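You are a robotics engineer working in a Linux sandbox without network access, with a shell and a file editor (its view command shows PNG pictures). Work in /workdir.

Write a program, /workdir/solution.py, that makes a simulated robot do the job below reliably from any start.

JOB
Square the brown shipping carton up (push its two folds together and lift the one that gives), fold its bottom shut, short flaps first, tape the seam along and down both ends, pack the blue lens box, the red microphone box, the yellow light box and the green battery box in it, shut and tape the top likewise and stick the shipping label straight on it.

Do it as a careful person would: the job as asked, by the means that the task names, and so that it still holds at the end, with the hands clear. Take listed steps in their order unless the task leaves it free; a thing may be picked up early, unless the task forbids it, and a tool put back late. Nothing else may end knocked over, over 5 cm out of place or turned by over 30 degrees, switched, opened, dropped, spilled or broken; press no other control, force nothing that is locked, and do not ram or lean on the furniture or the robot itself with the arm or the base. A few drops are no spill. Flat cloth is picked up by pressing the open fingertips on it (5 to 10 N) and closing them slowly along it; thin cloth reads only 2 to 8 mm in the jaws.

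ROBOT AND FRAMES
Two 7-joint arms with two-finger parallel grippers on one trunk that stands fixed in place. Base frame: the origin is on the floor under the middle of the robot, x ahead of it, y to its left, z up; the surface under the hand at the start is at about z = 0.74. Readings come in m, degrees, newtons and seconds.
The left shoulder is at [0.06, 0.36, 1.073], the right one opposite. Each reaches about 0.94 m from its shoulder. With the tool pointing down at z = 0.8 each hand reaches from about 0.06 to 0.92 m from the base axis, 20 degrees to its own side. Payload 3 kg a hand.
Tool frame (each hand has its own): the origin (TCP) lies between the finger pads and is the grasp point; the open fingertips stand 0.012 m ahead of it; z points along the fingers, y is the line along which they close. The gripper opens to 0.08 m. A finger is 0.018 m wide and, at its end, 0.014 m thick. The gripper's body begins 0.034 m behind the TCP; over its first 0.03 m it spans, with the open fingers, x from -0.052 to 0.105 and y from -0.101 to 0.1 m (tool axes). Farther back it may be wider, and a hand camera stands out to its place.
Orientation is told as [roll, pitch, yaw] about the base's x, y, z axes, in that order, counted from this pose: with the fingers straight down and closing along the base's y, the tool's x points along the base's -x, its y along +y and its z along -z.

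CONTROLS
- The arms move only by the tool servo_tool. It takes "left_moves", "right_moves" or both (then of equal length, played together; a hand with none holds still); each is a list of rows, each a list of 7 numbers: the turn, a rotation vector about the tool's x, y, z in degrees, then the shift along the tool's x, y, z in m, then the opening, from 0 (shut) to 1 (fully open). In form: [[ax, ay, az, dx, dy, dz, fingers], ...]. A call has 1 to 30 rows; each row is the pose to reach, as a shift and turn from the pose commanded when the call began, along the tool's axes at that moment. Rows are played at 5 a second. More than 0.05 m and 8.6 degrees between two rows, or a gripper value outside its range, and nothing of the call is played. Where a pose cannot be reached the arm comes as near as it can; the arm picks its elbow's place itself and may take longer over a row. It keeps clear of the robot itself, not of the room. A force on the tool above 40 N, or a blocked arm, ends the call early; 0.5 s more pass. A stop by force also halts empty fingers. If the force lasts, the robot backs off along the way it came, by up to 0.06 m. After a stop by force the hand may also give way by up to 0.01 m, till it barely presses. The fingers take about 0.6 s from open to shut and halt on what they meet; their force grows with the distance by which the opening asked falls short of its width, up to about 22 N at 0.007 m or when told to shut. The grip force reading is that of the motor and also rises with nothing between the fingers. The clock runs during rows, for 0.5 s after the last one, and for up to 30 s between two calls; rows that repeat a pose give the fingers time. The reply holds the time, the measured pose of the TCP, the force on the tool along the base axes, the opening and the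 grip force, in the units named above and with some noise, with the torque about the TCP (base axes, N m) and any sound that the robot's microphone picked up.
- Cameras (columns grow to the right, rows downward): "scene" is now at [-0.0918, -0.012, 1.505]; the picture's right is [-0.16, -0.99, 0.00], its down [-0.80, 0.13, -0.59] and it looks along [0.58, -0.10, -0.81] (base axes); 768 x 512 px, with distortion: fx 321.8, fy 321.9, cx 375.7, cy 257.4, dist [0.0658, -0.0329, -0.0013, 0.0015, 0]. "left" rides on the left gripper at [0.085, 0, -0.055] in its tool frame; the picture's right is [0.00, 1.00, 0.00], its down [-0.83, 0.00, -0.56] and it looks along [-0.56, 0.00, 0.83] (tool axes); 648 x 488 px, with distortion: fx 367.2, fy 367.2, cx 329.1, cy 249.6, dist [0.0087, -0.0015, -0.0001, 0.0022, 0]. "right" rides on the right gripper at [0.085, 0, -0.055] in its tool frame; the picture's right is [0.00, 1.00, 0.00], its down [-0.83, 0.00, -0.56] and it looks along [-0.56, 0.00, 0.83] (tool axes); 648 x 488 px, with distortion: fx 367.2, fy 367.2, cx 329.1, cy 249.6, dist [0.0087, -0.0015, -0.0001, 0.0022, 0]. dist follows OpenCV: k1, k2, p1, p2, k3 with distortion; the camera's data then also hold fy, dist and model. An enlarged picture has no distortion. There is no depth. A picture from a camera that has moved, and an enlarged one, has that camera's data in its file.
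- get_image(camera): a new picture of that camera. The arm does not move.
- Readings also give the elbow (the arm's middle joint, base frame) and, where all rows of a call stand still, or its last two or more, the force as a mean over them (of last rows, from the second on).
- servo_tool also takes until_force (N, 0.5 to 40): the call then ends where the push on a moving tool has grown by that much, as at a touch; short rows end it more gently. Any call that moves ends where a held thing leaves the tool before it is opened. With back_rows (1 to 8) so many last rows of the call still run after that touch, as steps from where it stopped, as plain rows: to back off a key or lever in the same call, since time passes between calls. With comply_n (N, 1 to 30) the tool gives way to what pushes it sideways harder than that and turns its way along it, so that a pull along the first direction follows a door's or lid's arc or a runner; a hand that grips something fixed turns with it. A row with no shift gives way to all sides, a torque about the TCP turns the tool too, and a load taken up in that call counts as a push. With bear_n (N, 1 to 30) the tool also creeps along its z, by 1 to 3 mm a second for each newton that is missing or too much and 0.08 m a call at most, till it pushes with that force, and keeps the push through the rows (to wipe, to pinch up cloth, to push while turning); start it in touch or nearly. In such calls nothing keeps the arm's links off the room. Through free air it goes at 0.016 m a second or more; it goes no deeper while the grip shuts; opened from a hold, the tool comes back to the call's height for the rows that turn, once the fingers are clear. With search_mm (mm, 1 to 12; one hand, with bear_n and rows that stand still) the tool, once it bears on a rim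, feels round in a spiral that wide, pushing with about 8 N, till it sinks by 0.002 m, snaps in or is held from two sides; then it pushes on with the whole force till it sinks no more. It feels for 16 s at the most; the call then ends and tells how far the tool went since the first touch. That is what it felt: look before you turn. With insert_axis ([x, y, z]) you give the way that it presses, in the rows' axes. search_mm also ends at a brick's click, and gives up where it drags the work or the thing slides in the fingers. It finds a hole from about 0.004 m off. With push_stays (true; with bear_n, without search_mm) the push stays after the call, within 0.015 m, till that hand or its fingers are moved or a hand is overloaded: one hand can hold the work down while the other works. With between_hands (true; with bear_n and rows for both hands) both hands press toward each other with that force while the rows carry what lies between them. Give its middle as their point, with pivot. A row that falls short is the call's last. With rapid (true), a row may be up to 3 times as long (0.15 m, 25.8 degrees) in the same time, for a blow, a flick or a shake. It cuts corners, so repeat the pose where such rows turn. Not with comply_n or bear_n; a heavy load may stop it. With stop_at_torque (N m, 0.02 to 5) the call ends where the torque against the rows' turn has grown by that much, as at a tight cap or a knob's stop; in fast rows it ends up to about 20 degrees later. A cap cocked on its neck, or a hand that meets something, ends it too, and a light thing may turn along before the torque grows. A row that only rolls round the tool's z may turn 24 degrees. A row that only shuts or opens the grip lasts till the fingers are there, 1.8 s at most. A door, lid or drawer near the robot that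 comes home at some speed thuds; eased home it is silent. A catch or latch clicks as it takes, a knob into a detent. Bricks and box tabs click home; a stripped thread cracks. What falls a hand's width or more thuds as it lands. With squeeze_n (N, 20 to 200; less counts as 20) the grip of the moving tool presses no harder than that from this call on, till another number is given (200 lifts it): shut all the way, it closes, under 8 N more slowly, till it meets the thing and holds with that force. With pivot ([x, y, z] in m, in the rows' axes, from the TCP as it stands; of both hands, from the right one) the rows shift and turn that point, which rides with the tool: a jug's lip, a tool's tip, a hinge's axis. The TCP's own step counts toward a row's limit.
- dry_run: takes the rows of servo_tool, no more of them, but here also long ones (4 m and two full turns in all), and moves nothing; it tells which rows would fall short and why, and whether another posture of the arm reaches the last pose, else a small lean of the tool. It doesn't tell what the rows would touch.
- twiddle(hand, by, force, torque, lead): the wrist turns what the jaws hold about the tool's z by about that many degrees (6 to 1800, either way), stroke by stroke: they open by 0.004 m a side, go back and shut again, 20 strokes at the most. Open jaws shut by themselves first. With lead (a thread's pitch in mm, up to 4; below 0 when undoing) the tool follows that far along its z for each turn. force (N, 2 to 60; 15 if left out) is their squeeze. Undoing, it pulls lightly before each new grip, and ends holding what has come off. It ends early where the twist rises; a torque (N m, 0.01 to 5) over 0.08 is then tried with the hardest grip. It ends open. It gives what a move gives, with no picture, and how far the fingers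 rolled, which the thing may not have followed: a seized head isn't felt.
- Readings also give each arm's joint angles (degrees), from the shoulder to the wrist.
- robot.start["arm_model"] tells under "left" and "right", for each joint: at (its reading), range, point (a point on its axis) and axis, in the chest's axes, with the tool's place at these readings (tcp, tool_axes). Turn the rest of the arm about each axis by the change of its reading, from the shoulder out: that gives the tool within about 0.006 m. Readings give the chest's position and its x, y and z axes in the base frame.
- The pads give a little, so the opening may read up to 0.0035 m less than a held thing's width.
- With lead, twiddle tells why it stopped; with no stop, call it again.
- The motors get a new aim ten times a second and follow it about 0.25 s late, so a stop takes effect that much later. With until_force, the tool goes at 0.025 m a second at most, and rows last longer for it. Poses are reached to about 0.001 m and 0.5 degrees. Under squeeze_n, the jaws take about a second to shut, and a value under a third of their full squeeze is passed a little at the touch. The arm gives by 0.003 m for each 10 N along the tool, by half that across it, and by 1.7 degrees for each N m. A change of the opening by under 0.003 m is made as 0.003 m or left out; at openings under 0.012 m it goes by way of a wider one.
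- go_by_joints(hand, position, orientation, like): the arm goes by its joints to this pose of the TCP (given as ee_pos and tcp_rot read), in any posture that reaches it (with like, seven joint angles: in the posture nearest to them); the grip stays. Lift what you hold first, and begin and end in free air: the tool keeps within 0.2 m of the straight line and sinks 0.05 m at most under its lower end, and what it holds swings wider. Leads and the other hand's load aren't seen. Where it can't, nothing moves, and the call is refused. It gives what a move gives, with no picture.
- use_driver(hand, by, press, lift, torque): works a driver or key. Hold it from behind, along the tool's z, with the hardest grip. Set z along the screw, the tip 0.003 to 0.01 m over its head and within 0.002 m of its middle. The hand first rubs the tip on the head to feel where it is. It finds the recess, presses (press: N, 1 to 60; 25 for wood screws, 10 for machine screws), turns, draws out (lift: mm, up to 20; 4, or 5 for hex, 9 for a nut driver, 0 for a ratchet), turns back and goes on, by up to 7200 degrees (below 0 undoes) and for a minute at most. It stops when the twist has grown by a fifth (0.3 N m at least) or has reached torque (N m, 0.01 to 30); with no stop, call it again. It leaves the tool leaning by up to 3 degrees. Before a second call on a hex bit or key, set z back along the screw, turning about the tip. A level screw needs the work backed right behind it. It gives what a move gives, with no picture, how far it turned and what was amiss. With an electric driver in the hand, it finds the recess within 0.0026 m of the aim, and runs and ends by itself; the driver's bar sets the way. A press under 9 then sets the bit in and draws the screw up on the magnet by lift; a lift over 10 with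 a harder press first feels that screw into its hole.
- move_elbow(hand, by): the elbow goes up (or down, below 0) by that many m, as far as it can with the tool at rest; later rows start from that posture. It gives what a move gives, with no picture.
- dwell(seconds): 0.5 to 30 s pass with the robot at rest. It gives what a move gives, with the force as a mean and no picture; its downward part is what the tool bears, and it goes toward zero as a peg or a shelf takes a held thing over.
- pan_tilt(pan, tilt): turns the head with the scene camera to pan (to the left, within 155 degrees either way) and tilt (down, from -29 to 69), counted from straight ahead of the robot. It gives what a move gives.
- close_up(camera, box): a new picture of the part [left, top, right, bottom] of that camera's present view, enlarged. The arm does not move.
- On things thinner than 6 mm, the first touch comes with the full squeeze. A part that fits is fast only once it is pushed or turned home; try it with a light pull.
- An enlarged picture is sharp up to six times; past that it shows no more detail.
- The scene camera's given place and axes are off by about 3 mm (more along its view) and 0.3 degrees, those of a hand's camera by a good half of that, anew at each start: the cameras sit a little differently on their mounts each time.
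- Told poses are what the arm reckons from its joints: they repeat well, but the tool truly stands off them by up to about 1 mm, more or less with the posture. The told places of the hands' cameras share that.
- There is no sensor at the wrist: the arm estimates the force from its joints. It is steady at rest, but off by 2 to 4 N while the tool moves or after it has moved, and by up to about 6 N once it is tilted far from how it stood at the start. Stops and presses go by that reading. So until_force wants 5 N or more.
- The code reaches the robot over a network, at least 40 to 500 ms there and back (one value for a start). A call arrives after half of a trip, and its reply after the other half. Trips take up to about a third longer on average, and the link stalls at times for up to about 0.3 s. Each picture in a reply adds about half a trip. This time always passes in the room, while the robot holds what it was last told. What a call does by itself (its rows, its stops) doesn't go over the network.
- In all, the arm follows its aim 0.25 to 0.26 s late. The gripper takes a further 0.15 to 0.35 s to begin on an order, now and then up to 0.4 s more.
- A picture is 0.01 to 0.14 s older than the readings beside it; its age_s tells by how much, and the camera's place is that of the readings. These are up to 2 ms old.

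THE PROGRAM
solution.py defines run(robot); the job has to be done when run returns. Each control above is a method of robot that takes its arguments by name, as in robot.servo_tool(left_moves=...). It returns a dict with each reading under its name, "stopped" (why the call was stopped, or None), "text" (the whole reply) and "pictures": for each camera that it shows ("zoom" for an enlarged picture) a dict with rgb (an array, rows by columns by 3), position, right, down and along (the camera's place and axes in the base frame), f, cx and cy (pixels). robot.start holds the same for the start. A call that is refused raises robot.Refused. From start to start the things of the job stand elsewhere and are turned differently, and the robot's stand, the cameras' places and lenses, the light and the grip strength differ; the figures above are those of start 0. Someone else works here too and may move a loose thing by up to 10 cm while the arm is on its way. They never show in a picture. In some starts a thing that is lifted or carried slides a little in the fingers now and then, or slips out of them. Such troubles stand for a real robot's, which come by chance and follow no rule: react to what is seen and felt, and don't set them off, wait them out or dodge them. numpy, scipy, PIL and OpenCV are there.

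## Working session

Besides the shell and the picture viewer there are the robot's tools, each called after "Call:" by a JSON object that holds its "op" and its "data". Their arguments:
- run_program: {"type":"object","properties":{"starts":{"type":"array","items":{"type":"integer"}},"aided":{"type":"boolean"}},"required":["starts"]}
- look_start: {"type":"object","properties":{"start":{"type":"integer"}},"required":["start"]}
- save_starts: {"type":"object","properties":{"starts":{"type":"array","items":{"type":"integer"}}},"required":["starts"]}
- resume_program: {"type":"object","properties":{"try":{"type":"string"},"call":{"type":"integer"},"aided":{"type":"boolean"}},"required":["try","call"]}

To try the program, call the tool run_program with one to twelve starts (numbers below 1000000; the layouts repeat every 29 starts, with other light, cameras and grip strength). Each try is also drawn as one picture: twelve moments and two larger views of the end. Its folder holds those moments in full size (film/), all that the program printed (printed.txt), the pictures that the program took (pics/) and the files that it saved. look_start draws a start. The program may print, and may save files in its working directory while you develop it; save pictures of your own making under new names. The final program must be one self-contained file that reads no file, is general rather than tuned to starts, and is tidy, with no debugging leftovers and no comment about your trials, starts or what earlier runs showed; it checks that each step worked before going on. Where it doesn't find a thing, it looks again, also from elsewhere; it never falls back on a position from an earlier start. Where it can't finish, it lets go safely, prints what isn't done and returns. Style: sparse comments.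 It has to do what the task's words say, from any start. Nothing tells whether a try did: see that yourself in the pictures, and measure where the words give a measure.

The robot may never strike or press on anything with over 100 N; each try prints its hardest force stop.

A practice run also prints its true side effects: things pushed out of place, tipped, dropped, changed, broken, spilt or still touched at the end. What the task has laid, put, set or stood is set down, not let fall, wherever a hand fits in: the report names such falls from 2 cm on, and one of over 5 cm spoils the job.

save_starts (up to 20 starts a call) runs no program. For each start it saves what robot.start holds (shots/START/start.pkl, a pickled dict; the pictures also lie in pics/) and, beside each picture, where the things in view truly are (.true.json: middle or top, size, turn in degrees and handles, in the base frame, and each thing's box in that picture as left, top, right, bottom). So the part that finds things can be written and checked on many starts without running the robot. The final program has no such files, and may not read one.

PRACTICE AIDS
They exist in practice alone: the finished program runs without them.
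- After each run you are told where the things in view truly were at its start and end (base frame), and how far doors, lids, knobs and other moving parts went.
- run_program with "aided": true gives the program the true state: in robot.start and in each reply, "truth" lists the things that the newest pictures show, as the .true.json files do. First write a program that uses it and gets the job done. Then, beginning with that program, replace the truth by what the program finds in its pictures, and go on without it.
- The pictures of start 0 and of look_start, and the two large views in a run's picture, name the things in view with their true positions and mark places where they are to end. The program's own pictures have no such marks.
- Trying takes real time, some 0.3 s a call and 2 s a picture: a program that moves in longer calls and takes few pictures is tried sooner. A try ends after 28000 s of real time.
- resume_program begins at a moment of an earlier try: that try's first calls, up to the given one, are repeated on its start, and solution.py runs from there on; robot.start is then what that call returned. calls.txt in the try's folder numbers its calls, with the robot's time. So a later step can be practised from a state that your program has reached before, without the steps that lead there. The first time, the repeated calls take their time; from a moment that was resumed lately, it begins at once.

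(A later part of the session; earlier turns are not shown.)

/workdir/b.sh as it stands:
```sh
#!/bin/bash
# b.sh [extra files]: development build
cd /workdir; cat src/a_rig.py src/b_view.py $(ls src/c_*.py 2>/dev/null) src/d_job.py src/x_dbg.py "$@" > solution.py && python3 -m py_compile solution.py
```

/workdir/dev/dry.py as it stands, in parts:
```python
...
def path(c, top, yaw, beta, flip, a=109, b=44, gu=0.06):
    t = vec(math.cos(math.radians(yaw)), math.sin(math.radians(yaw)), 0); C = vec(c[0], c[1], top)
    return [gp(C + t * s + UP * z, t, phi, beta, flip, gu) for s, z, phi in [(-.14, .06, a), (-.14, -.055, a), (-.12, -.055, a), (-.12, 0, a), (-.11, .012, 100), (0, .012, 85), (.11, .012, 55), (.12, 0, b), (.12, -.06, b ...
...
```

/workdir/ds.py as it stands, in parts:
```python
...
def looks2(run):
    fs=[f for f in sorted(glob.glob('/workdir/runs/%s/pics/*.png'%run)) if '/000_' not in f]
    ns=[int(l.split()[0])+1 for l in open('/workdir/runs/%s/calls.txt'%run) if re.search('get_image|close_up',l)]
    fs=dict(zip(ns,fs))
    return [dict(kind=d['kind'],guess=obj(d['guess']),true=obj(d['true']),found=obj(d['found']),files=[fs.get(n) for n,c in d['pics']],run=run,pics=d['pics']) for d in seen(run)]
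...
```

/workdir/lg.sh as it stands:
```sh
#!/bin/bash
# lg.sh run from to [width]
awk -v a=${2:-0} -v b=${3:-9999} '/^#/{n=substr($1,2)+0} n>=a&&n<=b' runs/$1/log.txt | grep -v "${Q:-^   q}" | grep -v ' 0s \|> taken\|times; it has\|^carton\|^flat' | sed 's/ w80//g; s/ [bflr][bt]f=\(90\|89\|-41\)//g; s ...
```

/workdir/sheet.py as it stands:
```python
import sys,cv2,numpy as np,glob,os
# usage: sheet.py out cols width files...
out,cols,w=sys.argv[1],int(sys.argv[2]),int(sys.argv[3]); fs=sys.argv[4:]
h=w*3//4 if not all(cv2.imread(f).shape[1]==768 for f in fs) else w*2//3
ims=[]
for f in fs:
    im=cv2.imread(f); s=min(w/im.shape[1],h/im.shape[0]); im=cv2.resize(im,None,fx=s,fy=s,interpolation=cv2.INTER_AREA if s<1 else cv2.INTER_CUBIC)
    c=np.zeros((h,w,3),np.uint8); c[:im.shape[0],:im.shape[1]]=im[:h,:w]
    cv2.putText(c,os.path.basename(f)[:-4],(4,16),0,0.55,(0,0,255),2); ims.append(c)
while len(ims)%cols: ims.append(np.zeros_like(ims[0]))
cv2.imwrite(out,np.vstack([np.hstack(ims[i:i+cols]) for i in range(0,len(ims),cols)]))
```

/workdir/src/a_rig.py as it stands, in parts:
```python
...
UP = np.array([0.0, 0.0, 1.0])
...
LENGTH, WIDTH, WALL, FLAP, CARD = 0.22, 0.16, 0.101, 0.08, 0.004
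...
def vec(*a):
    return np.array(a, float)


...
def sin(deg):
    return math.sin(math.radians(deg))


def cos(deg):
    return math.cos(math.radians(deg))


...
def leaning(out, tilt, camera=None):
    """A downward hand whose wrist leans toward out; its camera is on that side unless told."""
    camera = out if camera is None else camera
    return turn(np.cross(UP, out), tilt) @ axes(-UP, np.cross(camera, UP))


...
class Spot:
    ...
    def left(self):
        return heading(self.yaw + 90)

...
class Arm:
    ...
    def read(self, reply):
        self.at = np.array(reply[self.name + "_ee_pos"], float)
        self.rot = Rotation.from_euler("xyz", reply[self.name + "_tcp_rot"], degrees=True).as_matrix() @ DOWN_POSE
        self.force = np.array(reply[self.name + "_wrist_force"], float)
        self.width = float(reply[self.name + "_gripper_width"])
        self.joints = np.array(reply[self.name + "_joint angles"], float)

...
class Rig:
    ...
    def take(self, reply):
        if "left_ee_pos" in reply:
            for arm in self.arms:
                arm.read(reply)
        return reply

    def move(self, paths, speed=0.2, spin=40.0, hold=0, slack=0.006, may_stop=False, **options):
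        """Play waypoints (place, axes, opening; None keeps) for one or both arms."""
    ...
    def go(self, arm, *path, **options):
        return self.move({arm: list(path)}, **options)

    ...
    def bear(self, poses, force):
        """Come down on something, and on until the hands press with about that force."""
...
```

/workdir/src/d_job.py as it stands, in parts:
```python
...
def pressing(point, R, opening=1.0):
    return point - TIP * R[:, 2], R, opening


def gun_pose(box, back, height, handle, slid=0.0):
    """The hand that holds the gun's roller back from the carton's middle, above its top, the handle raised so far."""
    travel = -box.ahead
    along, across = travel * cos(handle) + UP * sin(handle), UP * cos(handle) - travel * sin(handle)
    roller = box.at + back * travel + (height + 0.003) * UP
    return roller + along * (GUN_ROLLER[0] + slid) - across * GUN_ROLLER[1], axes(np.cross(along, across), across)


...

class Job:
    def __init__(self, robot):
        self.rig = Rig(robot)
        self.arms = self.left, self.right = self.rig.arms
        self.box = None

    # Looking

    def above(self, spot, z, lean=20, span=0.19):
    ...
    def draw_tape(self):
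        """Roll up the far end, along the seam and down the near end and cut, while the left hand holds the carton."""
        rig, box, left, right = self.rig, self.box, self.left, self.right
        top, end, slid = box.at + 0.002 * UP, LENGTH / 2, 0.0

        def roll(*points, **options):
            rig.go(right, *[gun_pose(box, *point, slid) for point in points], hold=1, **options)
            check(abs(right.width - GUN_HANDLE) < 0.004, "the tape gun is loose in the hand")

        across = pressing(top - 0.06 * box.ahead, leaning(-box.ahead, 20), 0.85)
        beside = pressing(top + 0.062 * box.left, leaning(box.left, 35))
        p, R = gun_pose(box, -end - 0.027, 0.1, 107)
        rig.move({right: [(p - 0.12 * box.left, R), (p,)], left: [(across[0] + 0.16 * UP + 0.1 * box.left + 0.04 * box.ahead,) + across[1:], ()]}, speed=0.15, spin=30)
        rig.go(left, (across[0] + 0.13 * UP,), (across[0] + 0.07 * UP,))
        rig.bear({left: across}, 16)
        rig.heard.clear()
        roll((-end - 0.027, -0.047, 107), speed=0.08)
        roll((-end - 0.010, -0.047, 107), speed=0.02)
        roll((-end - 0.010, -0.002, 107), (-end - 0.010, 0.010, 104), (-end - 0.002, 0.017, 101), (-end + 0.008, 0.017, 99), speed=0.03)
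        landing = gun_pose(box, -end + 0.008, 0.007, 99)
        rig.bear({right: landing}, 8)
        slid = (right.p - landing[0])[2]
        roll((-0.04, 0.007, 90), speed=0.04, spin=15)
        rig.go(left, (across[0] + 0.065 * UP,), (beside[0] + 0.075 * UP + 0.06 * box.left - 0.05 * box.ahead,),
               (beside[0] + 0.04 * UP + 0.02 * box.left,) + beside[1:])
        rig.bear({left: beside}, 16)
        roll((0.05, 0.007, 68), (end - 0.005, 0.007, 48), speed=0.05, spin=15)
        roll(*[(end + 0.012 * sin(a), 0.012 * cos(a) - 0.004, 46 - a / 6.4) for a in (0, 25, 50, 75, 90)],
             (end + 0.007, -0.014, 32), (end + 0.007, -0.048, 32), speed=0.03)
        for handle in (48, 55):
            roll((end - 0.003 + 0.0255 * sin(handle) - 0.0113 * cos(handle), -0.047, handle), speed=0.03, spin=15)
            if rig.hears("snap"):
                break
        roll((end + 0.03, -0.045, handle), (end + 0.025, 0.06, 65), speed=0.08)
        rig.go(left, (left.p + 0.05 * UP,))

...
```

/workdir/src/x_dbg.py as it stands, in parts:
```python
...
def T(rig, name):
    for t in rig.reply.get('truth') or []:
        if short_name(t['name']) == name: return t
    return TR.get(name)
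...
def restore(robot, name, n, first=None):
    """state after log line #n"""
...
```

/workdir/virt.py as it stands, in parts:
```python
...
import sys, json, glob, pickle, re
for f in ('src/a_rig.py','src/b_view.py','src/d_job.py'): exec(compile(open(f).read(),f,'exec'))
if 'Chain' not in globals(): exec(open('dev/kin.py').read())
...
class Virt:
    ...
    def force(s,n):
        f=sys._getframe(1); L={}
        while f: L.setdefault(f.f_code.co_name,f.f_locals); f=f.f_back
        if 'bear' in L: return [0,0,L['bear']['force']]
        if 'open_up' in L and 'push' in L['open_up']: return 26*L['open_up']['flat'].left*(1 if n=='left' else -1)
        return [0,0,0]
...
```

```bash
cd /workdir && grep -h "TAPE" runs/050_*/log.txt | tr '\n' ' '; echo; ./lg.sh 050_start90 70 112 170 | sed 's/ L\[[^]]*\] F\[[^]]*\]//'; python3 - <<'E'
exec(open('/workdir/ds.py').read())
fs=sorted(glob.glob('/workdir/runs/050_start90/pics/*.png')); used={f for l in looks2('050_start90') for f in l['files']}
print([os.path.basename(f) for f in fs if f not in used])
E
```

```text
   TAPE [1. 1.]    TAPE [1. 1.]    TAPE [1. 1.]    TAPE [1. 1.]    TAPE [1. 1.]    TAPE [1. 1.]    TAPE [1. 1.]    TAPE [1. 1.]    TAPE [1.  0.2]    TAPE [1.  0.2]    TAPE [1.  0.2]    TAPE [1. 1.]    TAPE [1. 1.]    TAPE [1. 1.]    TAPE [1. 1.] 
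#70 125s seek:650 R[.568,-.345,.829] F[2,0,0] w48  bbf=44 fbf=44 lbf=94 rbf=92
   SEE tape gun .81 from guess [ 1.  0. -0.] err [ .4  .8 -.6] 
#72 128s pick:942 R[.569,-.345,.779] F[0,0,0] w48  bbf=44 fbf=44 lbf=94 rbf=92
#73 130s pick:943 R[.569,-.345,.779] F[0,0,0] w22  bbf=44 fbf=44 lbf=94 rbf=92
#74 131s pick:947 R[.569,-.345,.809] F[1,0,-5] w22  bbf=44 fbf=44 gun[.602,-.328,.808] y-1 t1 lbf=94 rbf=92
#75 134s tape:970 R[.569,-.345,1.079] F[2,1,-4] w22  bbf=44 fbf=44 gun[.602,-.328,1.078] y-1 t0 lbf=94 rbf=92
#76 140s draw_tape:1005 w68 R[.76,.025,1.184] F[2,1,-4] w22  bbf=44 fbf=44 gun[.767,.025,1.147] y178 t90 lbf=94 rbf=92
#77 141s draw_tape:1006 w68 R[.759,.025,1.184] F[0,2,-6] w22  bbf=44 fbf=44 lbf=94 rbf=92
#78 143s draw_tape:1007 w67 R[.759,.025,1.184] F[2,2,-6] w22  bbf=77 fbf=78 lbf=94 rbf=92
#79 145s draw_tape:1007 w66 R[.759,.025,1.184] F[2,2,-6] w22  bbf=88 lbf=94 rbf=92
#80 146s draw_tape:1007 w66 R[.759,.025,1.184] F[2,2,-6] w22  lbf=94 rbf=92
#81 147s draw_tape:1007 w66 R[.759,.025,1.184] F[2,2,-6] w22  lbf=94 rbf=92
#82 150s draw_tape:1009 w66 R[.759,.024,1.037] F[1,2,-4] w22  gun[.766,.025,1.0] y179 t90 lbf=94 rbf=92
#83 152s draw_tape:1010 w66 R[.743,.024,1.037] F[8,3,-4] w22  gun[.751,.025,1.0] y178 t90 lbf=94 rbf=92
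   > heard: rip
#84 156s draw_tape:1011 w66 R[.7,.026,1.112] F[2,3,-4] w22  gun[.713,.026,1.076] y177 t90 lbf=94 rbf=92
#85 157s draw_tape:1013 w66 R[.7,.026,1.111] F[2,3,-4] w22  lbf=94 rbf=92
#86 159s draw_tape:1013 w66 R[.701,.026,1.103] F[4,3,2] w22  gun[.713,.026,1.067] y177 t90 lbf=94 rbf=92
   > heard: snap, rip
#87 162s draw_tape:1015 w67 R[.612,.026,1.11] F[4,4,3] w22  gun[.629,.027,1.077] y130 t90 lbf=94 rbf=92
   > heard: rip, rip
#88 166s draw_tape:1016 R[.612,.026,1.11] F[2,1,3] w22  gun[.629,.027,1.076] y152 t90 lbf=94 rbf=92
#89 168s draw_tape:1018 R[.612,.026,1.11] F[3,1,5] w22  gun[.629,.027,1.076] y155 t90 lbf=94 rbf=92
#90 170s draw_tape:1018 R[.612,.026,1.11] F[3,1,4] w22  gun[.629,.027,1.076] y151 t90 lbf=94 rbf=92
#91 171s draw_tape:1018 R[.612,.026,1.11] F[3,1,4] w22  lbf=94 rbf=92
#92 177s draw_tape:1019 R[.341,.029,1.085] F[0,3,-1] w22  gun[.377,.029,1.072] y-1 t90 lbf=94 rbf=92
   > heard: rip, rip, rip, rip
#93 182s draw_tape:1020 R[.289,.031,.996] F[-2,2,-5] w22  gun[.327,.03,.991] y-1 t90 lbf=94 rbf=92
   > heard: rip
#94 185s draw_tape:1023 R[.327,.03,1.03] F[-2,3,-5] w22  gun[.362,.029,1.015] y-2 t89 lbf=94 rbf=92
   > heard: snap
#95 188s draw_tape:1026 R[.359,.03,1.158] F[1,1,-5] w22  gun[.389,.029,1.134] y-2 t90 lbf=94 rbf=92
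#96 189s draw_tape:1027 R[.36,.029,1.157] F[2,1,-4] w22  lbf=94 rbf=92
#97 192s tape:977 R[.36,.029,1.158] F[2,3,-6] w22  lbf=94 rbf=92
#98 194s tape:979 R[.571,.027,1.191] F[2,4,-7] w22  gun[.588,.026,1.157] y-92 t89 lbf=94 rbf=92
#99 199s put_back:951 R[.569,-.256,1.128] F[1,-1,-3] w22  gun[.606,-.249,1.121] y-15 t23 lbf=94 rbf=92
#100 203s put_back:951 R[.569,-.344,.809] F[0,2,-4] w22  gun[.603,-.327,.808] y-1 t0 lbf=94 rbf=92
#101 204s put_back:952 R[.569,-.344,.78] F[1,0,-2] w22  gun[.603,-.328,.779] y-1 t0 lbf=94 rbf=92
#102 207s put_back:953 R[.569,-.344,.778] F[1,-2,2] w48  lbf=94 rbf=92
#103 208s put_back:954 R[.569,-.345,.979] F[0,2,1] w48  lbf=94 rbf=92
#104 212s seek:648 R[.538,-.162,1.112] F[2,0,0]  lbf=94 rbf=92
   SEE carton .83 from guess [ 0. -0.  0.] err [-.5 -2.1 -.3] (array([90, 90, 90, 90]), np.float64(-1.6))
#107 217s inspect_tape:988 R[.538,-.162,1.112] F[1,0,-1]  lbf=94 rbf=92
#109 220s inspect_tape:990 R[.538,-.162,1.112] F[0,0,1]  lbf=94 rbf=92
   TAPE [1.  .2]
   FAILED the tape is incomplete
#110 221s rise:636 R[.538,-.162,1.112] F[-1,0,1]  lbf=94 rbf=92
#111 222s seek:648 R[.54,-.162,1.112] F[1,0,1]  lbf=94 rbf=92
   SEE carton .83 from guess [ 0.  0. -0.] err [-.3 -1.8 -.6] (array([90, 90, 90, 90]), np.float64(-1.4))
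['000_left.png', '000_right.png', '000_scene.png', '005_scene.png', '007_left.png', '008_right.png', '135_left.png', '189_left.png', '239_left.png']
```

```bash
cd /workdir && for r in 60 69 90 94; do echo $r; ./lg.sh 050_start$r 0 999 | grep -A1 "draw_tape:10\(1[0-359]\|2[03]\)" | grep -v '^--' | sed 's/ L\[[^]]*\] F\[[^]]*\]\( w..\)\? R\[[^]]*\]//; s/ w22.*//; s/^#[0-9]* [0-9]*s draw_tape:10//; s/   > heard: /</' | grep -v draw_tape | tr '\n' ' ' | sed 's/16 F[^ ]* //g' | cut -c1-900; echo; done; python3 sheet.py v/t.png 2 700 runs/050_start90/pics/135_left.png runs/050_start90/pics/239_left.png
```

```text
60
10 F[3,3,-6] <rip 11 F[-2,3,-7] <rip, rip 13 F[-2,3,-7] 13 F[-4,2,2] 15 F[-3,3,7] <rip, rip 19 F[-2,2,0] <rip, rip, rip, rip 20 F[-10,1,-3] <rip, rip 23 F[-9,3,-8] <snap 10 F[4,2,-6] <rip 11 F[-3,3,-8] <rip, rip 13 F[-3,3,-8] 13 F[-1,1,3] 13 F[-2,2,2] 15 F[-3,2,4] <rip, rip 19 F[-2,2,4] <rip, rip, rip, rip 20 F[-10,3,-5] <rip, rip, snap, rip 23 F[-8,1,-7] <snap 

69
10 F[7,3,-2] <rip 11 F[2,1,-3] <rip, rip 13 F[2,1,-3] 13 F[3,0,6] 15 F[1,2,7] <rip, rip 19 F[2,1,7] <rip, rip, rip, rip 20 F[-1,1,-3] <rip, rip 23 F[-2,0,-4] <snap 10 F[9,2,-2] <rip 11 F[1,3,-4] <rip, rip 13 F[1,3,-4] 13 F[4,0,4] 15 F[3,0,7] <rip, rip 19 F[1,0,3] <rip, rip, rip, rip 20 F[-4,1,-2] <rip, rip, snap, rip 23 F[-1,1,-5] <snap 

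90
10 F[8,3,-4] <rip 11 F[2,3,-4] 13 F[2,3,-4] 13 F[4,3,2] <snap, rip 15 F[4,4,3] <rip, rip 19 F[0,3,-1] <rip, rip, rip, rip 20 F[-2,2,-5] <rip 23 F[-2,3,-5] <snap 10 F[7,3,-5] <rip 11 F[1,4,-5] 13 F[1,3,-6] 13 F[1,1,1] <snap, rip 15 F[1,3,4] <rip, rip 19 F[1,3,1] <rip, rip, rip, rip 20 F[-1,2,-4] <rip 23 F[0,2,-4] <snap, rip, snap 10 F[5,1,-5] <rip 11 F[2,3,-5] 13 F[2,3,-5] 13 F[1,3,1] <snap, rip 15 F[4,3,3] <rip, rip 19 F[0,4,-1] <rip, rip, rip, rip 20 F[-1,2,-6] <rip 23 F[0,1,-8] <snap 

94
10 F[9,-2,-1] <rip 11 F[2,-2,-2] <rip 13 F[2,-2,-2] 13 F[4,-3,4] <rip 15 F[3,-2,9] <rip, rip 19 F[2,-4,5] <rip, rip, rip, rip 20 F[-1,-3,-2] <rip, rip 23 F[0,-2,-4] <snap 10 F[8,-3,-2] <rip 11 F[5,-3,-3] <rip, rip 13 F[5,-3,-3] 13 F[3,-3,4] 15 F[4,-3,5] <rip, rip 19 F[3,-4,5] <rip, rip, rip, rip 20 F[-2,-3,-2] <rip, snap, rip, snap, rip 23 F[0,-3,-2] <snap, rip, snap 
```

View /workdir/v/t.png

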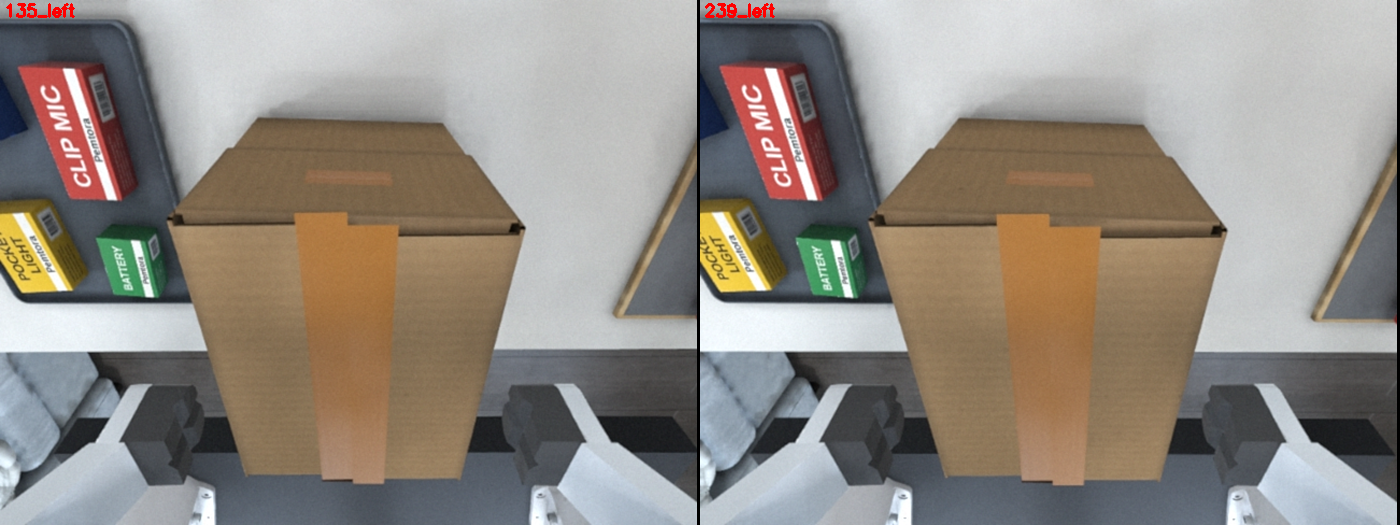

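```bash
cd /workdir && cat > dev/f10.py <<'E'
def run(robot):
    job = restore(robot, '050_start90', 82); rig, box, right = job.rig, job.box, job.right
    end = LENGTH / 2
    rig.take(robot.get_image(camera='scene'))
    def roll(*p, **o):
        rig.heard.clear(); rig.go(right, gun_pose(box, *p), hold=3, **o)
        w = [T(rig, n) for n in ('C left wall', 'C front wall', 'C back wall', 'red tape gun')]
        g = w[3]
        print('%.3f %.3f %d' % (p[0] + end, p[1], p[2]), 'F', right.force.round(1), 'L', job.left.force.round(0), 'dp', ((right.at - right.p) * 1000).round(1), *[x and x['centre'] for x in w], g['yaw'], rig.heard)
    for b in (.016, .013, .011, .010): roll(-end - b, -0.047, 107, speed=0.02)
    for h in (-.04, -.03): roll(-end - .010, h, 107, speed=0.03)
    for b in (.008, .006, .004): roll(-end - b, -0.03, 107, speed=0.02)
    for h in (-.02, -.01, -.002, .004, .010): roll(-end - .006, h, 107, speed=0.03)
    print(box)
    robot.pan_tilt(pan=150, tilt=-25); robot.get_image(camera='scene')
E
./b.sh dev/f10.py; sed -n 80,83p runs/050_start90/calls.txt
```

```text
80 146.8 s servo_tool
81 149.7 s servo_tool
82 151.6 s servo_tool
83 156.3 s servo_tool
```

Call:
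{"op": "resume_program", "data": {"try": "050_start90", "call": 81, "aided": true}}

```text
start 90: the program ran to its end; ended at 176 s after 17 calls; force stops 0; side effects: tape gun is still touched; gear carton back bottom is still touched; gear carton front bottom is still touched; picture: runs/051_start90/film.png
truly, at the start (base frame, m): brown shipping carton middle [0.591, 0.013, 0.742], turned -89.0 degrees; blue lens box middle [0.676, 0.331, 0.766], turned -86.0 degrees; brown shipping carton inside top [0.547, 0.012, 0.823], turned -89.0 degrees; red microphone box middle [0.649, 0.243, 0.76], turned -2.0 degrees; yellow light box middle [0.543, 0.334, 0.759], turned 3.0 degrees; green battery box middle [0.525, 0.244, 0.758], turned -5.0 degrees; shipping label middle [0.662, -0.453, 0.825], turned -90.0 degrees; brown shipping carton back wall middle [0.593, -0.147, 0.751], turned to 178.0 degrees (shut 90.0, open 0.0); shallow goods tray middle [0.597, 0.29, 0.747], turned -90.0 degrees; brown shipping carton back top flap middle [0.684, -0.146, 0.751], turned to 0.0 degrees (shut 90.0, open 0.0); brown shipping carton back bottom flap middle [0.502, -0.148, 0.751], turned to 0.0 degrees (shut 90.0, open 0.0); red tape gun middle [0.602, -0.328, 0.779], turned 0.0 degrees; brown shipping carton left wall middle [0.591, 0.043, 0.748], turned to 2.0 degrees (shut 90.0, open 0.0); brown shipping carton front top flap middle [0.683, 0.014, 0.742], turned to 0.0 degrees (shut 90.0, open 0.0); brown shipping carton front bottom flap middle [0.5, 0.012, 0.742], turned to 0.0 degrees (shut 90.0, open 0.0); brown shipping carton left top flap middle [0.678, 0.044, 0.748], turned to 0.0 degrees (shut 90.0, open 0.0)
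truly, at the end (base frame, m): brown shipping carton middle [0.543, 0.11, 0.871], turned -180.0 degrees; blue lens box middle [0.676, 0.331, 0.766], turned -86.0 degrees; red microphone box middle [0.649, 0.243, 0.76], turned -2.0 degrees; yellow light box middle [0.543, 0.334, 0.759], turned 3.0 degrees; green battery box middle [0.525, 0.244, 0.758], turned -5.0 degrees; red tape gun middle [0.744, 0.025, 1.056], turned 178.0 degrees; brown shipping carton front bottom flap middle [0.543, 0.07, 0.922], turned to 90.4 degrees (shut 90.0, open 0.0); brown shipping carton left bottom flap middle [0.611, 0.03, 0.916], turned to 93.6 degrees (shut 90.0, open 0.0); brown shipping carton left wall middle [0.652, 0.029, 0.871], turned to 87.6 degrees (shut 90.0, open 0.0); brown shipping carton front top flap middle [0.543, 0.11, 0.78], turned to 0.3 degrees (shut 90.0, open 0.0); brown shipping carton left top flap middle [0.652, 0.029, 0.784], turned to 0.1 degrees (shut 90.0, open 0.0); carton leaflet middle [0.936, 0.053, 0.873], turned -102.0 degrees; shallow goods tray middle [0.597, 0.29, 0.747], turned -90.0 degrees
truly, parts that move: brown shipping carton back wall turns from 90 (shut) to 0 (open) degrees: 178 at the start, 45 to 178 on the way, 92.4 at the end; brown shipping carton back top flap turns from 90 (shut) to 0 (open) degrees: 0 at the start, 0 to 1.1 on the way, 1 at the end; brown shipping carton back bottom flap turns from 90 (shut) to 0 (open) degrees: 0 at the start, 0 to 90.3 on the way, 90.3 at the end; brown shipping carton left wall turns from 90 (shut) to 0 (open) degrees: 2 at the start, 2 to 135 on the way, 87.6 at the end; brown shipping carton front top flap turns from 90 (shut) to 0 (open) degrees: 0 at the start, 0 to 0.8 on the way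, 0.3 at the end; brown shipping carton front bottom flap turns from 90 (shut) to 0 (open) degrees: 0 at the start, 0 to 90.4 on the way, 90.4 at the end; brown shipping carton left top flap turns from 90 (shut) to 0 (open) degrees: 0 at the start, 0 to 0.1 on the way, 0.1 at the end; brown shipping carton left bottom flap turns from 90 (shut) to 0 (open) degrees: 0 at the start, 0 to 172 on the way, 93.6 at the end
-0.016 -0.047 107 F [ 5.8  3.  -3.4] L [-2.  0. 14.] dp [ 0.3 -0.8 -0. ] [0.652, 0.028, 0.871] None [0.537, -0.053, 0.871] [0.755, 0.025, 1.0] 179.0 []
-0.013 -0.047 107 F [ 5.4  2.4 -5. ] L [-2.  0. 14.] dp [ 0.9 -0.7 -0. ] [0.652, 0.028, 0.871] None [0.537, -0.053, 0.871] [0.753, 0.025, 1.0] 178.0 []
-0.011 -0.047 107 F [ 6.4  3.  -3.6] L [-2.  0. 14.] dp [ 1.1 -0.8 -0.4] [0.652, 0.028, 0.871] None [0.537, -0.053, 0.871] [0.752, 0.025, 1.0] 178.0 ['heard: rip']
-0.010 -0.047 107 F [ 5.9  3.3 -5.4] L [-2.  0. 14.] dp [ 1.1 -0.3 -0. ] [0.652, 0.028, 0.871] None [0.537, -0.053, 0.871] [0.751, 0.025, 1.0] 179.0 []
-0.010 -0.040 107 F [ 6.4  2.9 -6.2] L [-2.  0. 14.] dp [ 1.  -0.6 -0. ] [0.652, 0.028, 0.871] None [0.537, -0.053, 0.871] [0.751, 0.025, 1.007] 179.0 []
-0.010 -0.030 107 F [ 4.8  2.3 -4.2] L [-2.  1. 14.] dp [ 0.8 -0.6 -0. ] [0.652, 0.028, 0.871] None [0.537, -0.053, 0.871] [0.751, 0.025, 1.017] 179.0 []
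-0.008 -0.030 107 F [ 6.4  1.6 -5. ] L [-2.  1. 14.] dp [ 1.1 -0.8  0.2] [0.652, 0.028, 0.871] None [0.537, -0.053, 0.871] [0.75, 0.025, 1.018] 178.0 ['heard: rip']
-0.006 -0.030 107 F [ 6.7  1.6 -4.5] L [-2.  0. 14.] dp [ 1.2 -0.4 -0.1] [0.652, 0.028, 0.871] None [0.537, -0.053, 0.871] [0.748, 0.025, 1.017] 178.0 []
-0.004 -0.030 107 F [ 7.3  1.7 -4.3] L [-2.  0. 14.] dp [ 1.2 -0.8  0.7] [0.652, 0.028, 0.871] None [0.537, -0.053, 0.871] [0.746, 0.025, 1.018] 178.0 []
-0.006 -0.020 107 F [ 4.6  1.5 -6.8] L [-2.  0. 14.] dp [ 0.3 -0.7 -0.1] [0.652, 0.028, 0.871] None [0.537, -0.053, 0.871] [0.747, 0.025, 1.027] 178.0 []
-0.006 -0.010 107 F [ 4.3  2.6 -4.9] L [-2.  0. 14.] dp [ 0.5 -0.5 -0.5] [0.652, 0.028, 0.871] None [0.537, -0.053, 0.871] [0.748, 0.025, 1.036] 179.0 []
-0.006 -0.002 107 F [ 5.4  1.3 -5.9] L [-2.  0. 13.] dp [ 0.2 -0.   0.2] [0.652, 0.028, 0.871] None [0.537, -0.053, 0.871] [0.747, 0.025, 1.045] 178.0 []
-0.006 0.004 107 F [ 5.4  2.2 -0.9] L [-2.  0. 13.] dp [-0.2 -0.3  0.5] [0.652, 0.028, 0.871] None [0.537, -0.053, 0.871] [0.746, 0.025, 1.051] 178.0 []
-0.006 0.010 107 F [ 2.8  2.7 -6.4] L [-2.  0. 13.] dp [-0.5 -0.5 -0.1] [0.652, 0.028, 0.871] None [0.537, -0.053, 0.871] [0.744, 0.025, 1.056] 178.0 []
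Box(at=array([0.5401, 0.0274, 0.922 ]), yaw=np.float64(-0.6037842526901471), flaps=(43, 43, 90, 90), shear=np.float64(-1.6216350423244572))
```

```bash
cd /workdir && cat > dev/f10.py <<'E'
def run(robot):
    job = restore(robot, '050_start90', 82); rig, box, right = job.rig, job.box, job.right
    end = LENGTH / 2
    rig.take(robot.get_image(camera='scene'))
    def roll(*p, **o):
        rig.heard.clear(); rig.go(right, gun_pose(box, *p), hold=3, **o)
        r = rig.reply; g = T(rig, 'red tape gun'); d = right.rot.T @ (vec(*g['centre']) - right.at)
        print('%.3f %.3f %d' % (p[0] + end, p[1], p[2]), 'F', right.force.round(1)[[0, 2]], 'T', r['right_ft_torque'][1], 'w', r['right_gripper_width'], r['right_gripper_force'], (d[:2] * 1000).round(1), T(rig, 'C left wall')['centre'][0], ' '.join(rig.heard)[7:])
    for b in (.02, .016, .013, .010, .007, .004, 0, -.004): roll(-end - b, -0.047, 107, speed=0.02)
    for h in (-.04, -.03, -.02, -.012): roll(-end + .002, h, 107, speed=0.03)
    for a in (115, 122, 130): roll(-end + .002, -.012, a, speed=0.03)
    for b in (.004, .008, .012, .016): roll(-end - b, -0.012, 130, speed=0.02)
    robot.pan_tilt(pan=150, tilt=-25); robot.get_image(camera='scene')
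E
./b.sh dev/f10.py
```

```text
(no output)
```

Call:
{"op": "resume_program", "data": {"try": "050_start90", "call": 81, "aided": true}}

```text
start 90: the program ran to its end; ended at 185 s after 22 calls; force stops 0; side effects: tape gun is still touched; gear carton back bottom is still touched; gear carton front bottom is still touched; picture: runs/052_start90/film.png
truly, at the start (base frame, m): brown shipping carton middle [0.591, 0.013, 0.742], turned -89.0 degrees; blue lens box middle [0.676, 0.331, 0.766], turned -86.0 degrees; brown shipping carton inside top [0.547, 0.012, 0.823], turned -89.0 degrees; red microphone box middle [0.649, 0.243, 0.76], turned -2.0 degrees; yellow light box middle [0.543, 0.334, 0.759], turned 3.0 degrees; green battery box middle [0.525, 0.244, 0.758], turned -5.0 degrees; shipping label middle [0.662, -0.453, 0.825], turned -90.0 degrees; brown shipping carton back wall middle [0.593, -0.147, 0.751], turned to 178.0 degrees (shut 90.0, open 0.0); shallow goods tray middle [0.597, 0.29, 0.747], turned -90.0 degrees; brown shipping carton back top flap middle [0.684, -0.146, 0.751], turned to 0.0 degrees (shut 90.0, open 0.0); brown shipping carton back bottom flap middle [0.502, -0.148, 0.751], turned to 0.0 degrees (shut 90.0, open 0.0); red tape gun middle [0.602, -0.328, 0.779], turned 0.0 degrees; brown shipping carton left wall middle [0.591, 0.043, 0.748], turned to 2.0 degrees (shut 90.0, open 0.0); brown shipping carton front top flap middle [0.683, 0.014, 0.742], turned to 0.0 degrees (shut 90.0, open 0.0); brown shipping carton front bottom flap middle [0.5, 0.012, 0.742], turned to 0.0 degrees (shut 90.0, open 0.0); brown shipping carton left top flap middle [0.678, 0.044, 0.748], turned to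 0.0 degrees (shut 90.0, open 0.0)
truly, at the end (base frame, m): brown shipping carton middle [0.543, 0.111, 0.871], turned -180.0 degrees; blue lens box middle [0.676, 0.331, 0.766], turned -86.0 degrees; brown shipping carton inside top [0.543, 0.029, 0.916], turned -180.0 degrees; green battery box middle [0.525, 0.244, 0.758], turned -5.0 degrees; brown shipping carton right bottom flap middle [0.469, 0.027, 0.917], turned to 92.2 degrees (shut 90.0, open 0.0); red tape gun middle [0.795, 0.025, 0.988], turned 179.0 degrees; brown shipping carton back bottom flap middle [0.537, -0.012, 0.922], turned to 90.3 degrees (shut 90.0, open 0.0); brown shipping carton front bottom flap middle [0.543, 0.07, 0.922], turned to 90.4 degrees (shut 90.0, open 0.0); brown shipping carton right wall middle [0.428, 0.029, 0.871], turned to 87.6 degrees (shut 90.0, open 0.0); brown shipping carton left bottom flap middle [0.611, 0.03, 0.916], turned to 93.6 degrees (shut 90.0, open 0.0); brown shipping carton right top flap middle [0.428, 0.029, 0.784], turned to 0.0 degrees (shut 90.0, open 0.0); brown shipping carton left wall middle [0.652, 0.029, 0.871], turned to 87.6 degrees (shut 90.0, open 0.0); carton leaflet middle [0.936, 0.053, 0.873], turned -102.0 degrees; shallow goods tray middle [0.597, 0.29, 0.747], turned -90.0 degrees
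truly, parts that move: brown shipping carton back wall turns from 90 (shut) to 0 (open) degrees: 178 at the start, 92.4 to 178 on the way, 92.4 at the end; brown shipping carton back top flap turns from 90 (shut) to 0 (open) degrees: 0 at the start, 0 to 1.1 on the way, 0.9 at the end; brown shipping carton back bottom flap turns from 90 (shut) to 0 (open) degrees: 0 at the start, 0 to 90.3 on the way, 90.3 at the end; brown shipping carton left wall turns from 90 (shut) to 0 (open) degrees: 2 at the start, 2 to 87.6 on the way, 87.6 at the end; brown shipping carton front top flap turns from 90 (shut) to 0 (open) degrees: 0 at the start, 0 to 0.3 on the way, 0.3 at the end; brown shipping carton front bottom flap turns from 90 (shut) to 0 (open) degrees: 0 at the start, 0 to 90.4 on the way, 90.4 at the end; brown shipping carton left top flap turns from 90 (shut) to 0 (open) degrees: 0 at the start, 0 to 0 on the way, 0 at the end; brown shipping carton right bottom flap turns from 90 (shut) to 0 (open) degrees: 92.2 at the start, 92.2 to 92.2 on the way, 92.2 at the end
-0.020 -0.047 107 F [ 1.7 -5.7] T 0.02 w 0.0221 21.4 [-33.7  16.9] 0.652 
-0.016 -0.047 107 F [ 3.7 -6.4] T -0.32 w 0.0221 22.2 [-33.6  17.4] 0.652 
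-0.013 -0.047 107 F [ 5.7 -4.7] T -0.53 w 0.0221 22.2 [-33.1  17.2] 0.652 rip
-0.010 -0.047 107 F [ 6.1 -5.8] T -0.54 w 0.0223 21.6 [-33.7  17.7] 0.652 
-0.007 -0.047 107 F [ 4.4 -4.4] T -0.52 w 0.0225 22.2 [-33.5  18.6] 0.652 
-0.004 -0.047 107 F [ 5.8 -3.9] T -0.55 w 0.0229 22.0 [-33.   19.1] 0.652 
0.000 -0.047 107 F [ 7.4 -4.7] T -0.69 w 0.0233 22.0 [-32.6  19.7] 0.652 
0.004 -0.047 107 F [ 5.3 -4.5] T -0.62 w 0.0237 21.6 [-31.9  20.6] 0.652 
0.002 -0.040 107 F [ 5.5 -6. ] T -0.36 w 0.0237 22.4 [-32.3  20.6] 0.652 
0.002 -0.030 107 F [ 4.2 -6.3] T -0.38 w 0.0237 22.4 [-32.   20.5] 0.652 
0.002 -0.020 107 F [ 3.  -4.9] T -0.51 w 0.0237 21.7 [-32.3  20.5] 0.652 
0.002 -0.012 107 F [ 5.7 -4.6] T -0.42 w 0.0237 22.3 [-32.2  20.5] 0.652 
0.002 -0.012 115 F [ 5.8 -5.6] T -0.51 w 0.0239 22.0 [-33.   20.6] 0.652 rip
0.002 -0.012 122 F [ 6.1 -6.3] T -0.54 w 0.0239 21.8 [-31.9  21.3] 0.652 
0.002 -0.012 130 F [ 5.1 -3.6] T -0.69 w 0.0241 22.2 [-32.2  21.1] 0.652 
-0.004 -0.012 130 F [ 3.1 -4.2] T -0.18 w 0.0239 22.1 [-32.9  20.5] 0.652 
-0.008 -0.012 130 F [ 2.  -4.8] T -0.17 w 0.0233 22.5 [-33.4  19.9] 0.652 
-0.012 -0.012 130 F [ 2.6 -5. ] T -0.17 w 0.0227 22.2 [-34.1  19. ] 0.652 
-0.016 -0.012 130 F [ 1.6 -2.7] T -0.12 w 0.0221 22.0 [-36.4  17.6] 0.652
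```

```bash
cd /workdir && cat > dev/f10.py <<'E'
def run(robot):
    job = restore(robot, '050_start90', 82); rig, box, right = job.rig, job.box, job.right
    end = LENGTH / 2
    rig.take(robot.get_image(camera='scene'))
    def roll(*ps, **o):
        rig.heard.clear(); rig.go(right, *[gun_pose(box, -end - p[0], *p[1:]) for p in ps], hold=1, **o)
        r = rig.reply; g = T(rig, 'red tape gun'); d = right.rot.T @ (vec(*g['centre']) - right.at)
        print('  ', ps[-1], 'T', r['right_ft_torque'][1], 'w', r['right_gripper_width'], r['right_gripper_force'], (d[:2] * 1000).round(1), ' '.join(rig.heard)[7:])
    def reset(a=107): roll((.03, -.008, a), (.03, -.047, a), (.02, -.047, a), speed=.05)
    rig.go(right, (None, None, 0.0), hold=5, squeeze_n=20)
    print('ramp 10'); roll((.011, -.047, 107), (.001, -.004, 107), speed=.03); reset()
    print('ramp 16'); roll((.011, -.047, 107), (-.005, -.004, 107), speed=.03); reset()
    print('ramp 10 fast'); roll((.011, -.047, 107), (.001, -.004, 107), speed=.08); reset()
    print('saw'); roll((.007, -.047, 107), (.013, -.04, 107), (.013, -.03, 107), (.007, -.028, 107), (.013, -.02, 107), (.013, -.012, 107), (.007, -.01, 107), speed=.03); reset()
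    print('saw2'); roll((.006, -.047, 107), (.011, -.036, 107), (.005, -.028, 107), (.011, -.016, 107), (.005, -.008, 107), speed=.03); reset(120)
    print('120 flat'); roll((.009, -.047, 120), (.009, -.004, 120), speed=.03); reset(120)
    print('120 ramp'); roll((.011, -.047, 120), (.003, -.004, 120), speed=.03); reset(135)
    print('135 flat'); roll((.009, -.047, 135), (.009, -.004, 135), speed=.03); reset(107)
    robot.pan_tilt(pan=150, tilt=-25); robot.get_image(camera='scene')
E
./b.sh dev/f10.py
```

```text
(no output)
```

Call:
{"op": "resume_program", "data": {"try": "050_start90", "call": 81, "aided": true}}

```text
start 90: the program ran to its end; ended at 202 s after 20 calls; force stops 0; side effects: tape gun is still touched; gear carton back bottom is still touched; gear carton front bottom is still touched; picture: runs/053_start90/film.png
truly, at the start (base frame, m): brown shipping carton middle [0.591, 0.013, 0.742], turned -89.0 degrees; blue lens box middle [0.676, 0.331, 0.766], turned -86.0 degrees; brown shipping carton inside top [0.547, 0.012, 0.823], turned -89.0 degrees; red microphone box middle [0.649, 0.243, 0.76], turned -2.0 degrees; yellow light box middle [0.543, 0.334, 0.759], turned 3.0 degrees; green battery box middle [0.525, 0.244, 0.758], turned -5.0 degrees; shipping label middle [0.662, -0.453, 0.825], turned -90.0 degrees; brown shipping carton back wall middle [0.593, -0.147, 0.751], turned to 178.0 degrees (shut 90.0, open 0.0); shallow goods tray middle [0.597, 0.29, 0.747], turned -90.0 degrees; brown shipping carton back top flap middle [0.684, -0.146, 0.751], turned to 0.0 degrees (shut 90.0, open 0.0); brown shipping carton back bottom flap middle [0.502, -0.148, 0.751], turned to 0.0 degrees (shut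 90.0, open 0.0); red tape gun middle [0.602, -0.328, 0.779], turned 0.0 degrees; brown shipping carton left wall middle [0.591, 0.043, 0.748], turned to 2.0 degrees (shut 90.0, open 0.0); brown shipping carton front top flap middle [0.683, 0.014, 0.742], turned to 0.0 degrees (shut 90.0, open 0.0); brown shipping carton front bottom flap middle [0.5, 0.012, 0.742], turned to 0.0 degrees (shut 90.0, open 0.0); brown shipping carton left top flap middle [0.678, 0.044, 0.748], turned to 0.0 degrees (shut 90.0, open 0.0)
truly, at the end (base frame, m): brown shipping carton middle [0.543, 0.11, 0.871], turned -180.0 degrees; brown shipping carton inside top [0.543, 0.029, 0.916], turned -180.0 degrees; yellow light box middle [0.543, 0.334, 0.759], turned 3.0 degrees; green battery box middle [0.525, 0.244, 0.758], turned -5.0 degrees; brown shipping carton right bottom flap middle [0.469, 0.027, 0.917], turned to 92.2 degrees (shut 90.0, open 0.0); brown shipping carton back bottom flap middle [0.537, -0.012, 0.922], turned to 90.3 degrees (shut 90.0, open 0.0); red tape gun middle [0.755, 0.025, 0.988], turned -178.0 degrees; brown shipping carton front bottom flap middle [0.543, 0.07, 0.922], turned to 90.4 degrees (shut 90.0, open 0.0); brown shipping carton right wall middle [0.428, 0.029, 0.871], turned to 87.6 degrees (shut 90.0, open 0.0); brown shipping carton left bottom flap middle [0.611, 0.03, 0.916], turned to 93.6 degrees (shut 90.0, open 0.0); brown shipping carton right top flap middle [0.428, 0.029, 0.784], turned to 0.0 degrees (shut 90.0, open 0.0); brown shipping carton left wall middle [0.652, 0.029, 0.871], turned to 87.6 degrees (shut 90.0, open 0.0); carton leaflet middle [0.936, 0.053, 0.873], turned -102.0 degrees; shallow goods tray middle [0.597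, 0.29, 0.747], turned -90.0 degrees
truly, parts that move: brown shipping carton back wall turns from 90 (shut) to 0 (open) degrees: 178 at the start, 92.4 to 178 on the way, 92.4 at the end; brown shipping carton back top flap turns from 90 (shut) to 0 (open) degrees: 0 at the start, 0 to 1.1 on the way, 0.9 at the end; brown shipping carton back bottom flap turns from 90 (shut) to 0 (open) degrees: 0 at the start, 0 to 90.3 on the way, 90.3 at the end; brown shipping carton left wall turns from 90 (shut) to 0 (open) degrees: 2 at the start, 2 to 87.6 on the way, 87.6 at the end; brown shipping carton front top flap turns from 90 (shut) to 0 (open) degrees: 0 at the start, 0 to 0.3 on the way, 0.3 at the end; brown shipping carton front bottom flap turns from 90 (shut) to 0 (open) degrees: 0 at the start, 0 to 90.4 on the way, 90.4 at the end; brown shipping carton left top flap turns from 90 (shut) to 0 (open) degrees: 0 at the start, 0 to 0 on the way, 0 at the end; brown shipping carton right bottom flap turns from 90 (shut) to 0 (open) degrees: 92.2 at the start, 92.2 to 92.2 on the way, 92.2 at the end
ramp 10
   (0.001, -0.004, 107) T -0.58 w 0.0231 21.6 [-33.   19.6] rip, rip
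   (0.02, -0.047, 107) T 0.07 w 0.0221 22.1 [-35.1  17.4] snap
ramp 16
   (-0.005, -0.004, 107) T -0.56 w 0.0237 21.7 [-34.2  21.3] rip, rip
   (0.02, -0.047, 107) T 0.12 w 0.0221 22.1 [-37.   16.9] snap
ramp 10 fast
   (0.001, -0.004, 107) T -0.6 w 0.0231 22.0 [-36.8  20.6] rip
   (0.02, -0.047, 107) T 0.04 w 0.0221 21.8 [-39.3  17.6] snap
saw
   (0.007, -0.01, 107) T -0.62 w 0.0227 22.7 [-38.4  18.9] rip, rip
   (0.02, -0.047, 107) T -0.01 w 0.0221 22.5 [-39.5  17.6] snap
saw2
   (0.005, -0.008, 107) T -0.76 w 0.0229 21.8 [-39.4  19.7] rip, rip
   (0.02, -0.047, 120) T -0.02 w 0.0221 21.7 [-41.4  17.7] snap
120 flat
   (0.009, -0.004, 120) T -0.58 w 0.0229 22.2 [-40.7  19.8] 
   (0.02, -0.047, 120) T -0.17 w 0.0221 22.3 [-42.2  17.6] 
120 ramp
   (0.003, -0.004, 120) T -0.67 w 0.0237 21.9 [-41.5  21.8] rip
   (0.02, -0.047, 135) T -0.23 w 0.0223 22.3 [-43.7  18.4] snap
135 flat
   (0.009, -0.004, 135) T -0.72 w 0.0237 21.7 [-42.7  22. ] rip
   (0.02, -0.047, 107) T -0.26 w 0.0221 22.2 [-46.6  18. ] snap
```

```bash
cd /workdir && python3 - <<'E'
D='src/d_job.py'
s=open(D).read()
i=s.index("        across = pressing(top - 0.06"); j=s.index("        for handle in (48, 55):")
s=s[:i]+'''        across = pressing(top - 0.06 * box.ahead, leaning(-box.ahead, 20), 0.85)
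        beside = pressing(top + 0.062 * box.left, leaning(box.left, 35))
        p, R = gun_pose(box, -end - 0.027, 0.1, FAR)
        rig.move({right: [(p - 0.12 * box.left, R), (p,)], left: [(across[0] + 0.16 * UP + 0.1 * box.left + 0.04 * box.ahead,) + across[1:], ()]}, speed=0.15, spin=30)
        rig.go(left, (across[0] + 0.13 * UP,), (across[0] + 0.07 * UP,))
        rig.bear({left: across}, 16)
        rig.heard.clear()
        roll((-end - 0.027, -0.047, FAR), speed=0.08)
        # The handle gives in the jaws, so the push on the wall lasts only while it grows.
        roll((-end - 0.009, -0.047, FAR), (-end - 0.001, -0.004, FAR), (-end - 0.002, 0.012, FAR), (-end + 0.008, 0.017, 97), speed=0.025)
        landing = gun_pose(box, -end + 0.008, 0.007, 97)
        rig.bear({right: landing}, 8)
        slid = (right.p - landing[0])[2]
        roll((-0.04, 0.007, 88), speed=0.04, spin=15)
        rig.go(left, (across[0] + 0.065 * UP,), (beside[0] + 0.075 * UP + 0.06 * box.left - 0.05 * box.ahead,),
               (beside[0] + 0.04 * UP + 0.02 * box.left,) + beside[1:])
        rig.bear({left: beside}, 16)
        roll((0.05, 0.007, 62), (end - 0.005, 0.007, 36), speed=0.05, spin=15)
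        roll(*[(end + 0.012 * sin(a), 0.012 * cos(a) - 0.004, 34 - a / 90 * (34 - NEAR)) for a in (0, 25, 50, 75, 90)],
             (end + 0.009, -0.012, NEAR), (end + 0.006, -0.048, NEAR), speed=0.03, spin=20)
        roll((end + 0.008, -0.048, 32), speed=0.03, spin=20)
'''+s[j:]
s=s.replace("class Job:","FAR, NEAR = 97, 12\n\n\nclass Job:")
open(D,'w').write(s)
E
sed -n 60,140p virt.py | cut -c1-220
```

```text
                assert np.linalg.norm(new[0]-s.cmd[n][0])<.0501 and np.linalg.norm(rotvec(new[1]@s.cmd[n][1].T))<8.61
                s.cmd[n]=new; s.w[n]=r[6]*.08 or s.held(n); e,j=s.track(n,*new); err=max(err,e); jump=max(jump,j)
                C=s.ch[n]; mm=np.minimum(s.q[n]-C.low,C.high-s.q[n]); worst[n]=min(worst[n],(mm.min(),mm.argmin()+1))
            if i%2==0 or i==len(m)-1: g=min(g,gap(s.ch,s.q))
        s.rec.append(dict(at=s.where(),q={n:s.q[n].copy() for n in s.q},worst=worst,gap=g,err=err,jump=jump,cmd=dict(s.cmd)))
        return s.reply()
    def go_by_joints(s,hand,position,orientation,like):
        p=np.array(position); R=Rotation.from_euler('xyz',orientation,degrees=True).as_matrix()@DOWN_POSE; C=s.ch[hand]; q0=s.q[hand].copy(); p0=s.cmd[hand][0]
        s.q[hand]=np.array(like,float); e,_=s.track(hand,p,R); s.cmd[hand]=(p,R); q1=s.q[hand].copy(); g=(9,''); wander=0
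        for t in np.linspace(0,1,9):
            q=q0+(q1-q0)*t; wander=max(wander,np.linalg.norm(C.forward(q)[0]-(p0+(p-p0)*t))); g=min(g,gap(s.ch,dict(s.q,**{hand:q})))
        s.rec.append(dict(at=s.where()+' J%s %.3f'%(hand[0],wander),q={n:s.q[n].copy() for n in s.q},worst={n:(999,0) for n in s.ch},gap=g,err=e,jump=0,cmd=dict(s.cmd)))
        return s.reply()
WROT,DAMP=.3,1e-4
def things(i):
    d=json.load(open(glob.glob(f'shots/{i}/pics/*scene.true.json')[0])); d=d if isinstance(d,list) else d['things']; return {t['name']:t for t in d}
def ideal(m,views,guess,radius=0):
    if sys._getframe(1).f_code.co_name!='find' and not (m is LABEL and guess.at[2]<.83): return guess
    T=things(LAY); t=T['shipping label']; lab=Spot(vec(*t['centre']),t['yaw']+90)
    def rel(dx,dy,z,yaw=0): return Spot(level(lab.at+dx*lab.ahead+dy*lab.left,z),lab.yaw+yaw)
    t=T.get('brown shipping carton',dict(centre=[.41,-.01,0],yaw=-92)); y=t['yaw']+90
    goods={it.name:rel(*a) for it,a in zip(ITEMS,((.008,.784,.766,4),(-.018,.696,.76,-2),(-.125,.786,.759,3),(-.142,.696,.758,-5)))}
    return dict(goods,**{'label':lab,'tape gun':rel(-.0935,.106,GUN_HEIGHT),'flat carton':Spot(level(t['centre'],TABLE)-.08*heading(y+90),y)})[m.name]
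Model.find=ideal; Rig.picture=Rig.head_view=lambda *a:None; check=lambda *a:None; tape_cover=lambda *a:(1,); is_packed=lambda *a:False; backstop=lambda *a:BACK; BACK=.18
BACKS=json.load(open('back.json'))
def simulate(i,back=0):
    global LAY,BACK; LAY,BACK=i,BACKS[str(i)]+back; v=Virt(i); job=Job(v)
    for name,step in job.steps(): step()
    return v.rec
def show(r): return '%-28s L%s R%s m L%d/q%d R%d/q%d gap %.3f %s jump %d err %.4f'%(r['at'],np.round(r['q']['left']).astype(int).tolist(),np.round(r['q']['right']).astype(int).tolist(),*r['worst']['left'],*r['worst']['ri
def flagged(a):
    return ['%d %.2f '%a+show(r).replace(', ',',') for r in simulate(*a) if min(w[0] for w in r['worst'].values())<MM or r['gap'][0]<GG or r['err']>.001 or r['jump']>35 or ' J' in r['at'] and float(r['at'].split()[-1])>.
MM,GG=3,.02
import warnings; warnings.simplefilter('ignore')
if __name__=='__main__' and sys.argv[1]=='all':
    from multiprocessing import Pool
    with Pool(2) as P:
        for L in P.map(flagged,[(i,-.005) for i in range(29)]):
            for l in L: print(l)
elif __name__=='__main__':
    for r in simulate(int(sys.argv[1]),float(sys.argv[2]) if len(sys.argv)>2 else 0): print(show(r).replace(', ',','))
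```

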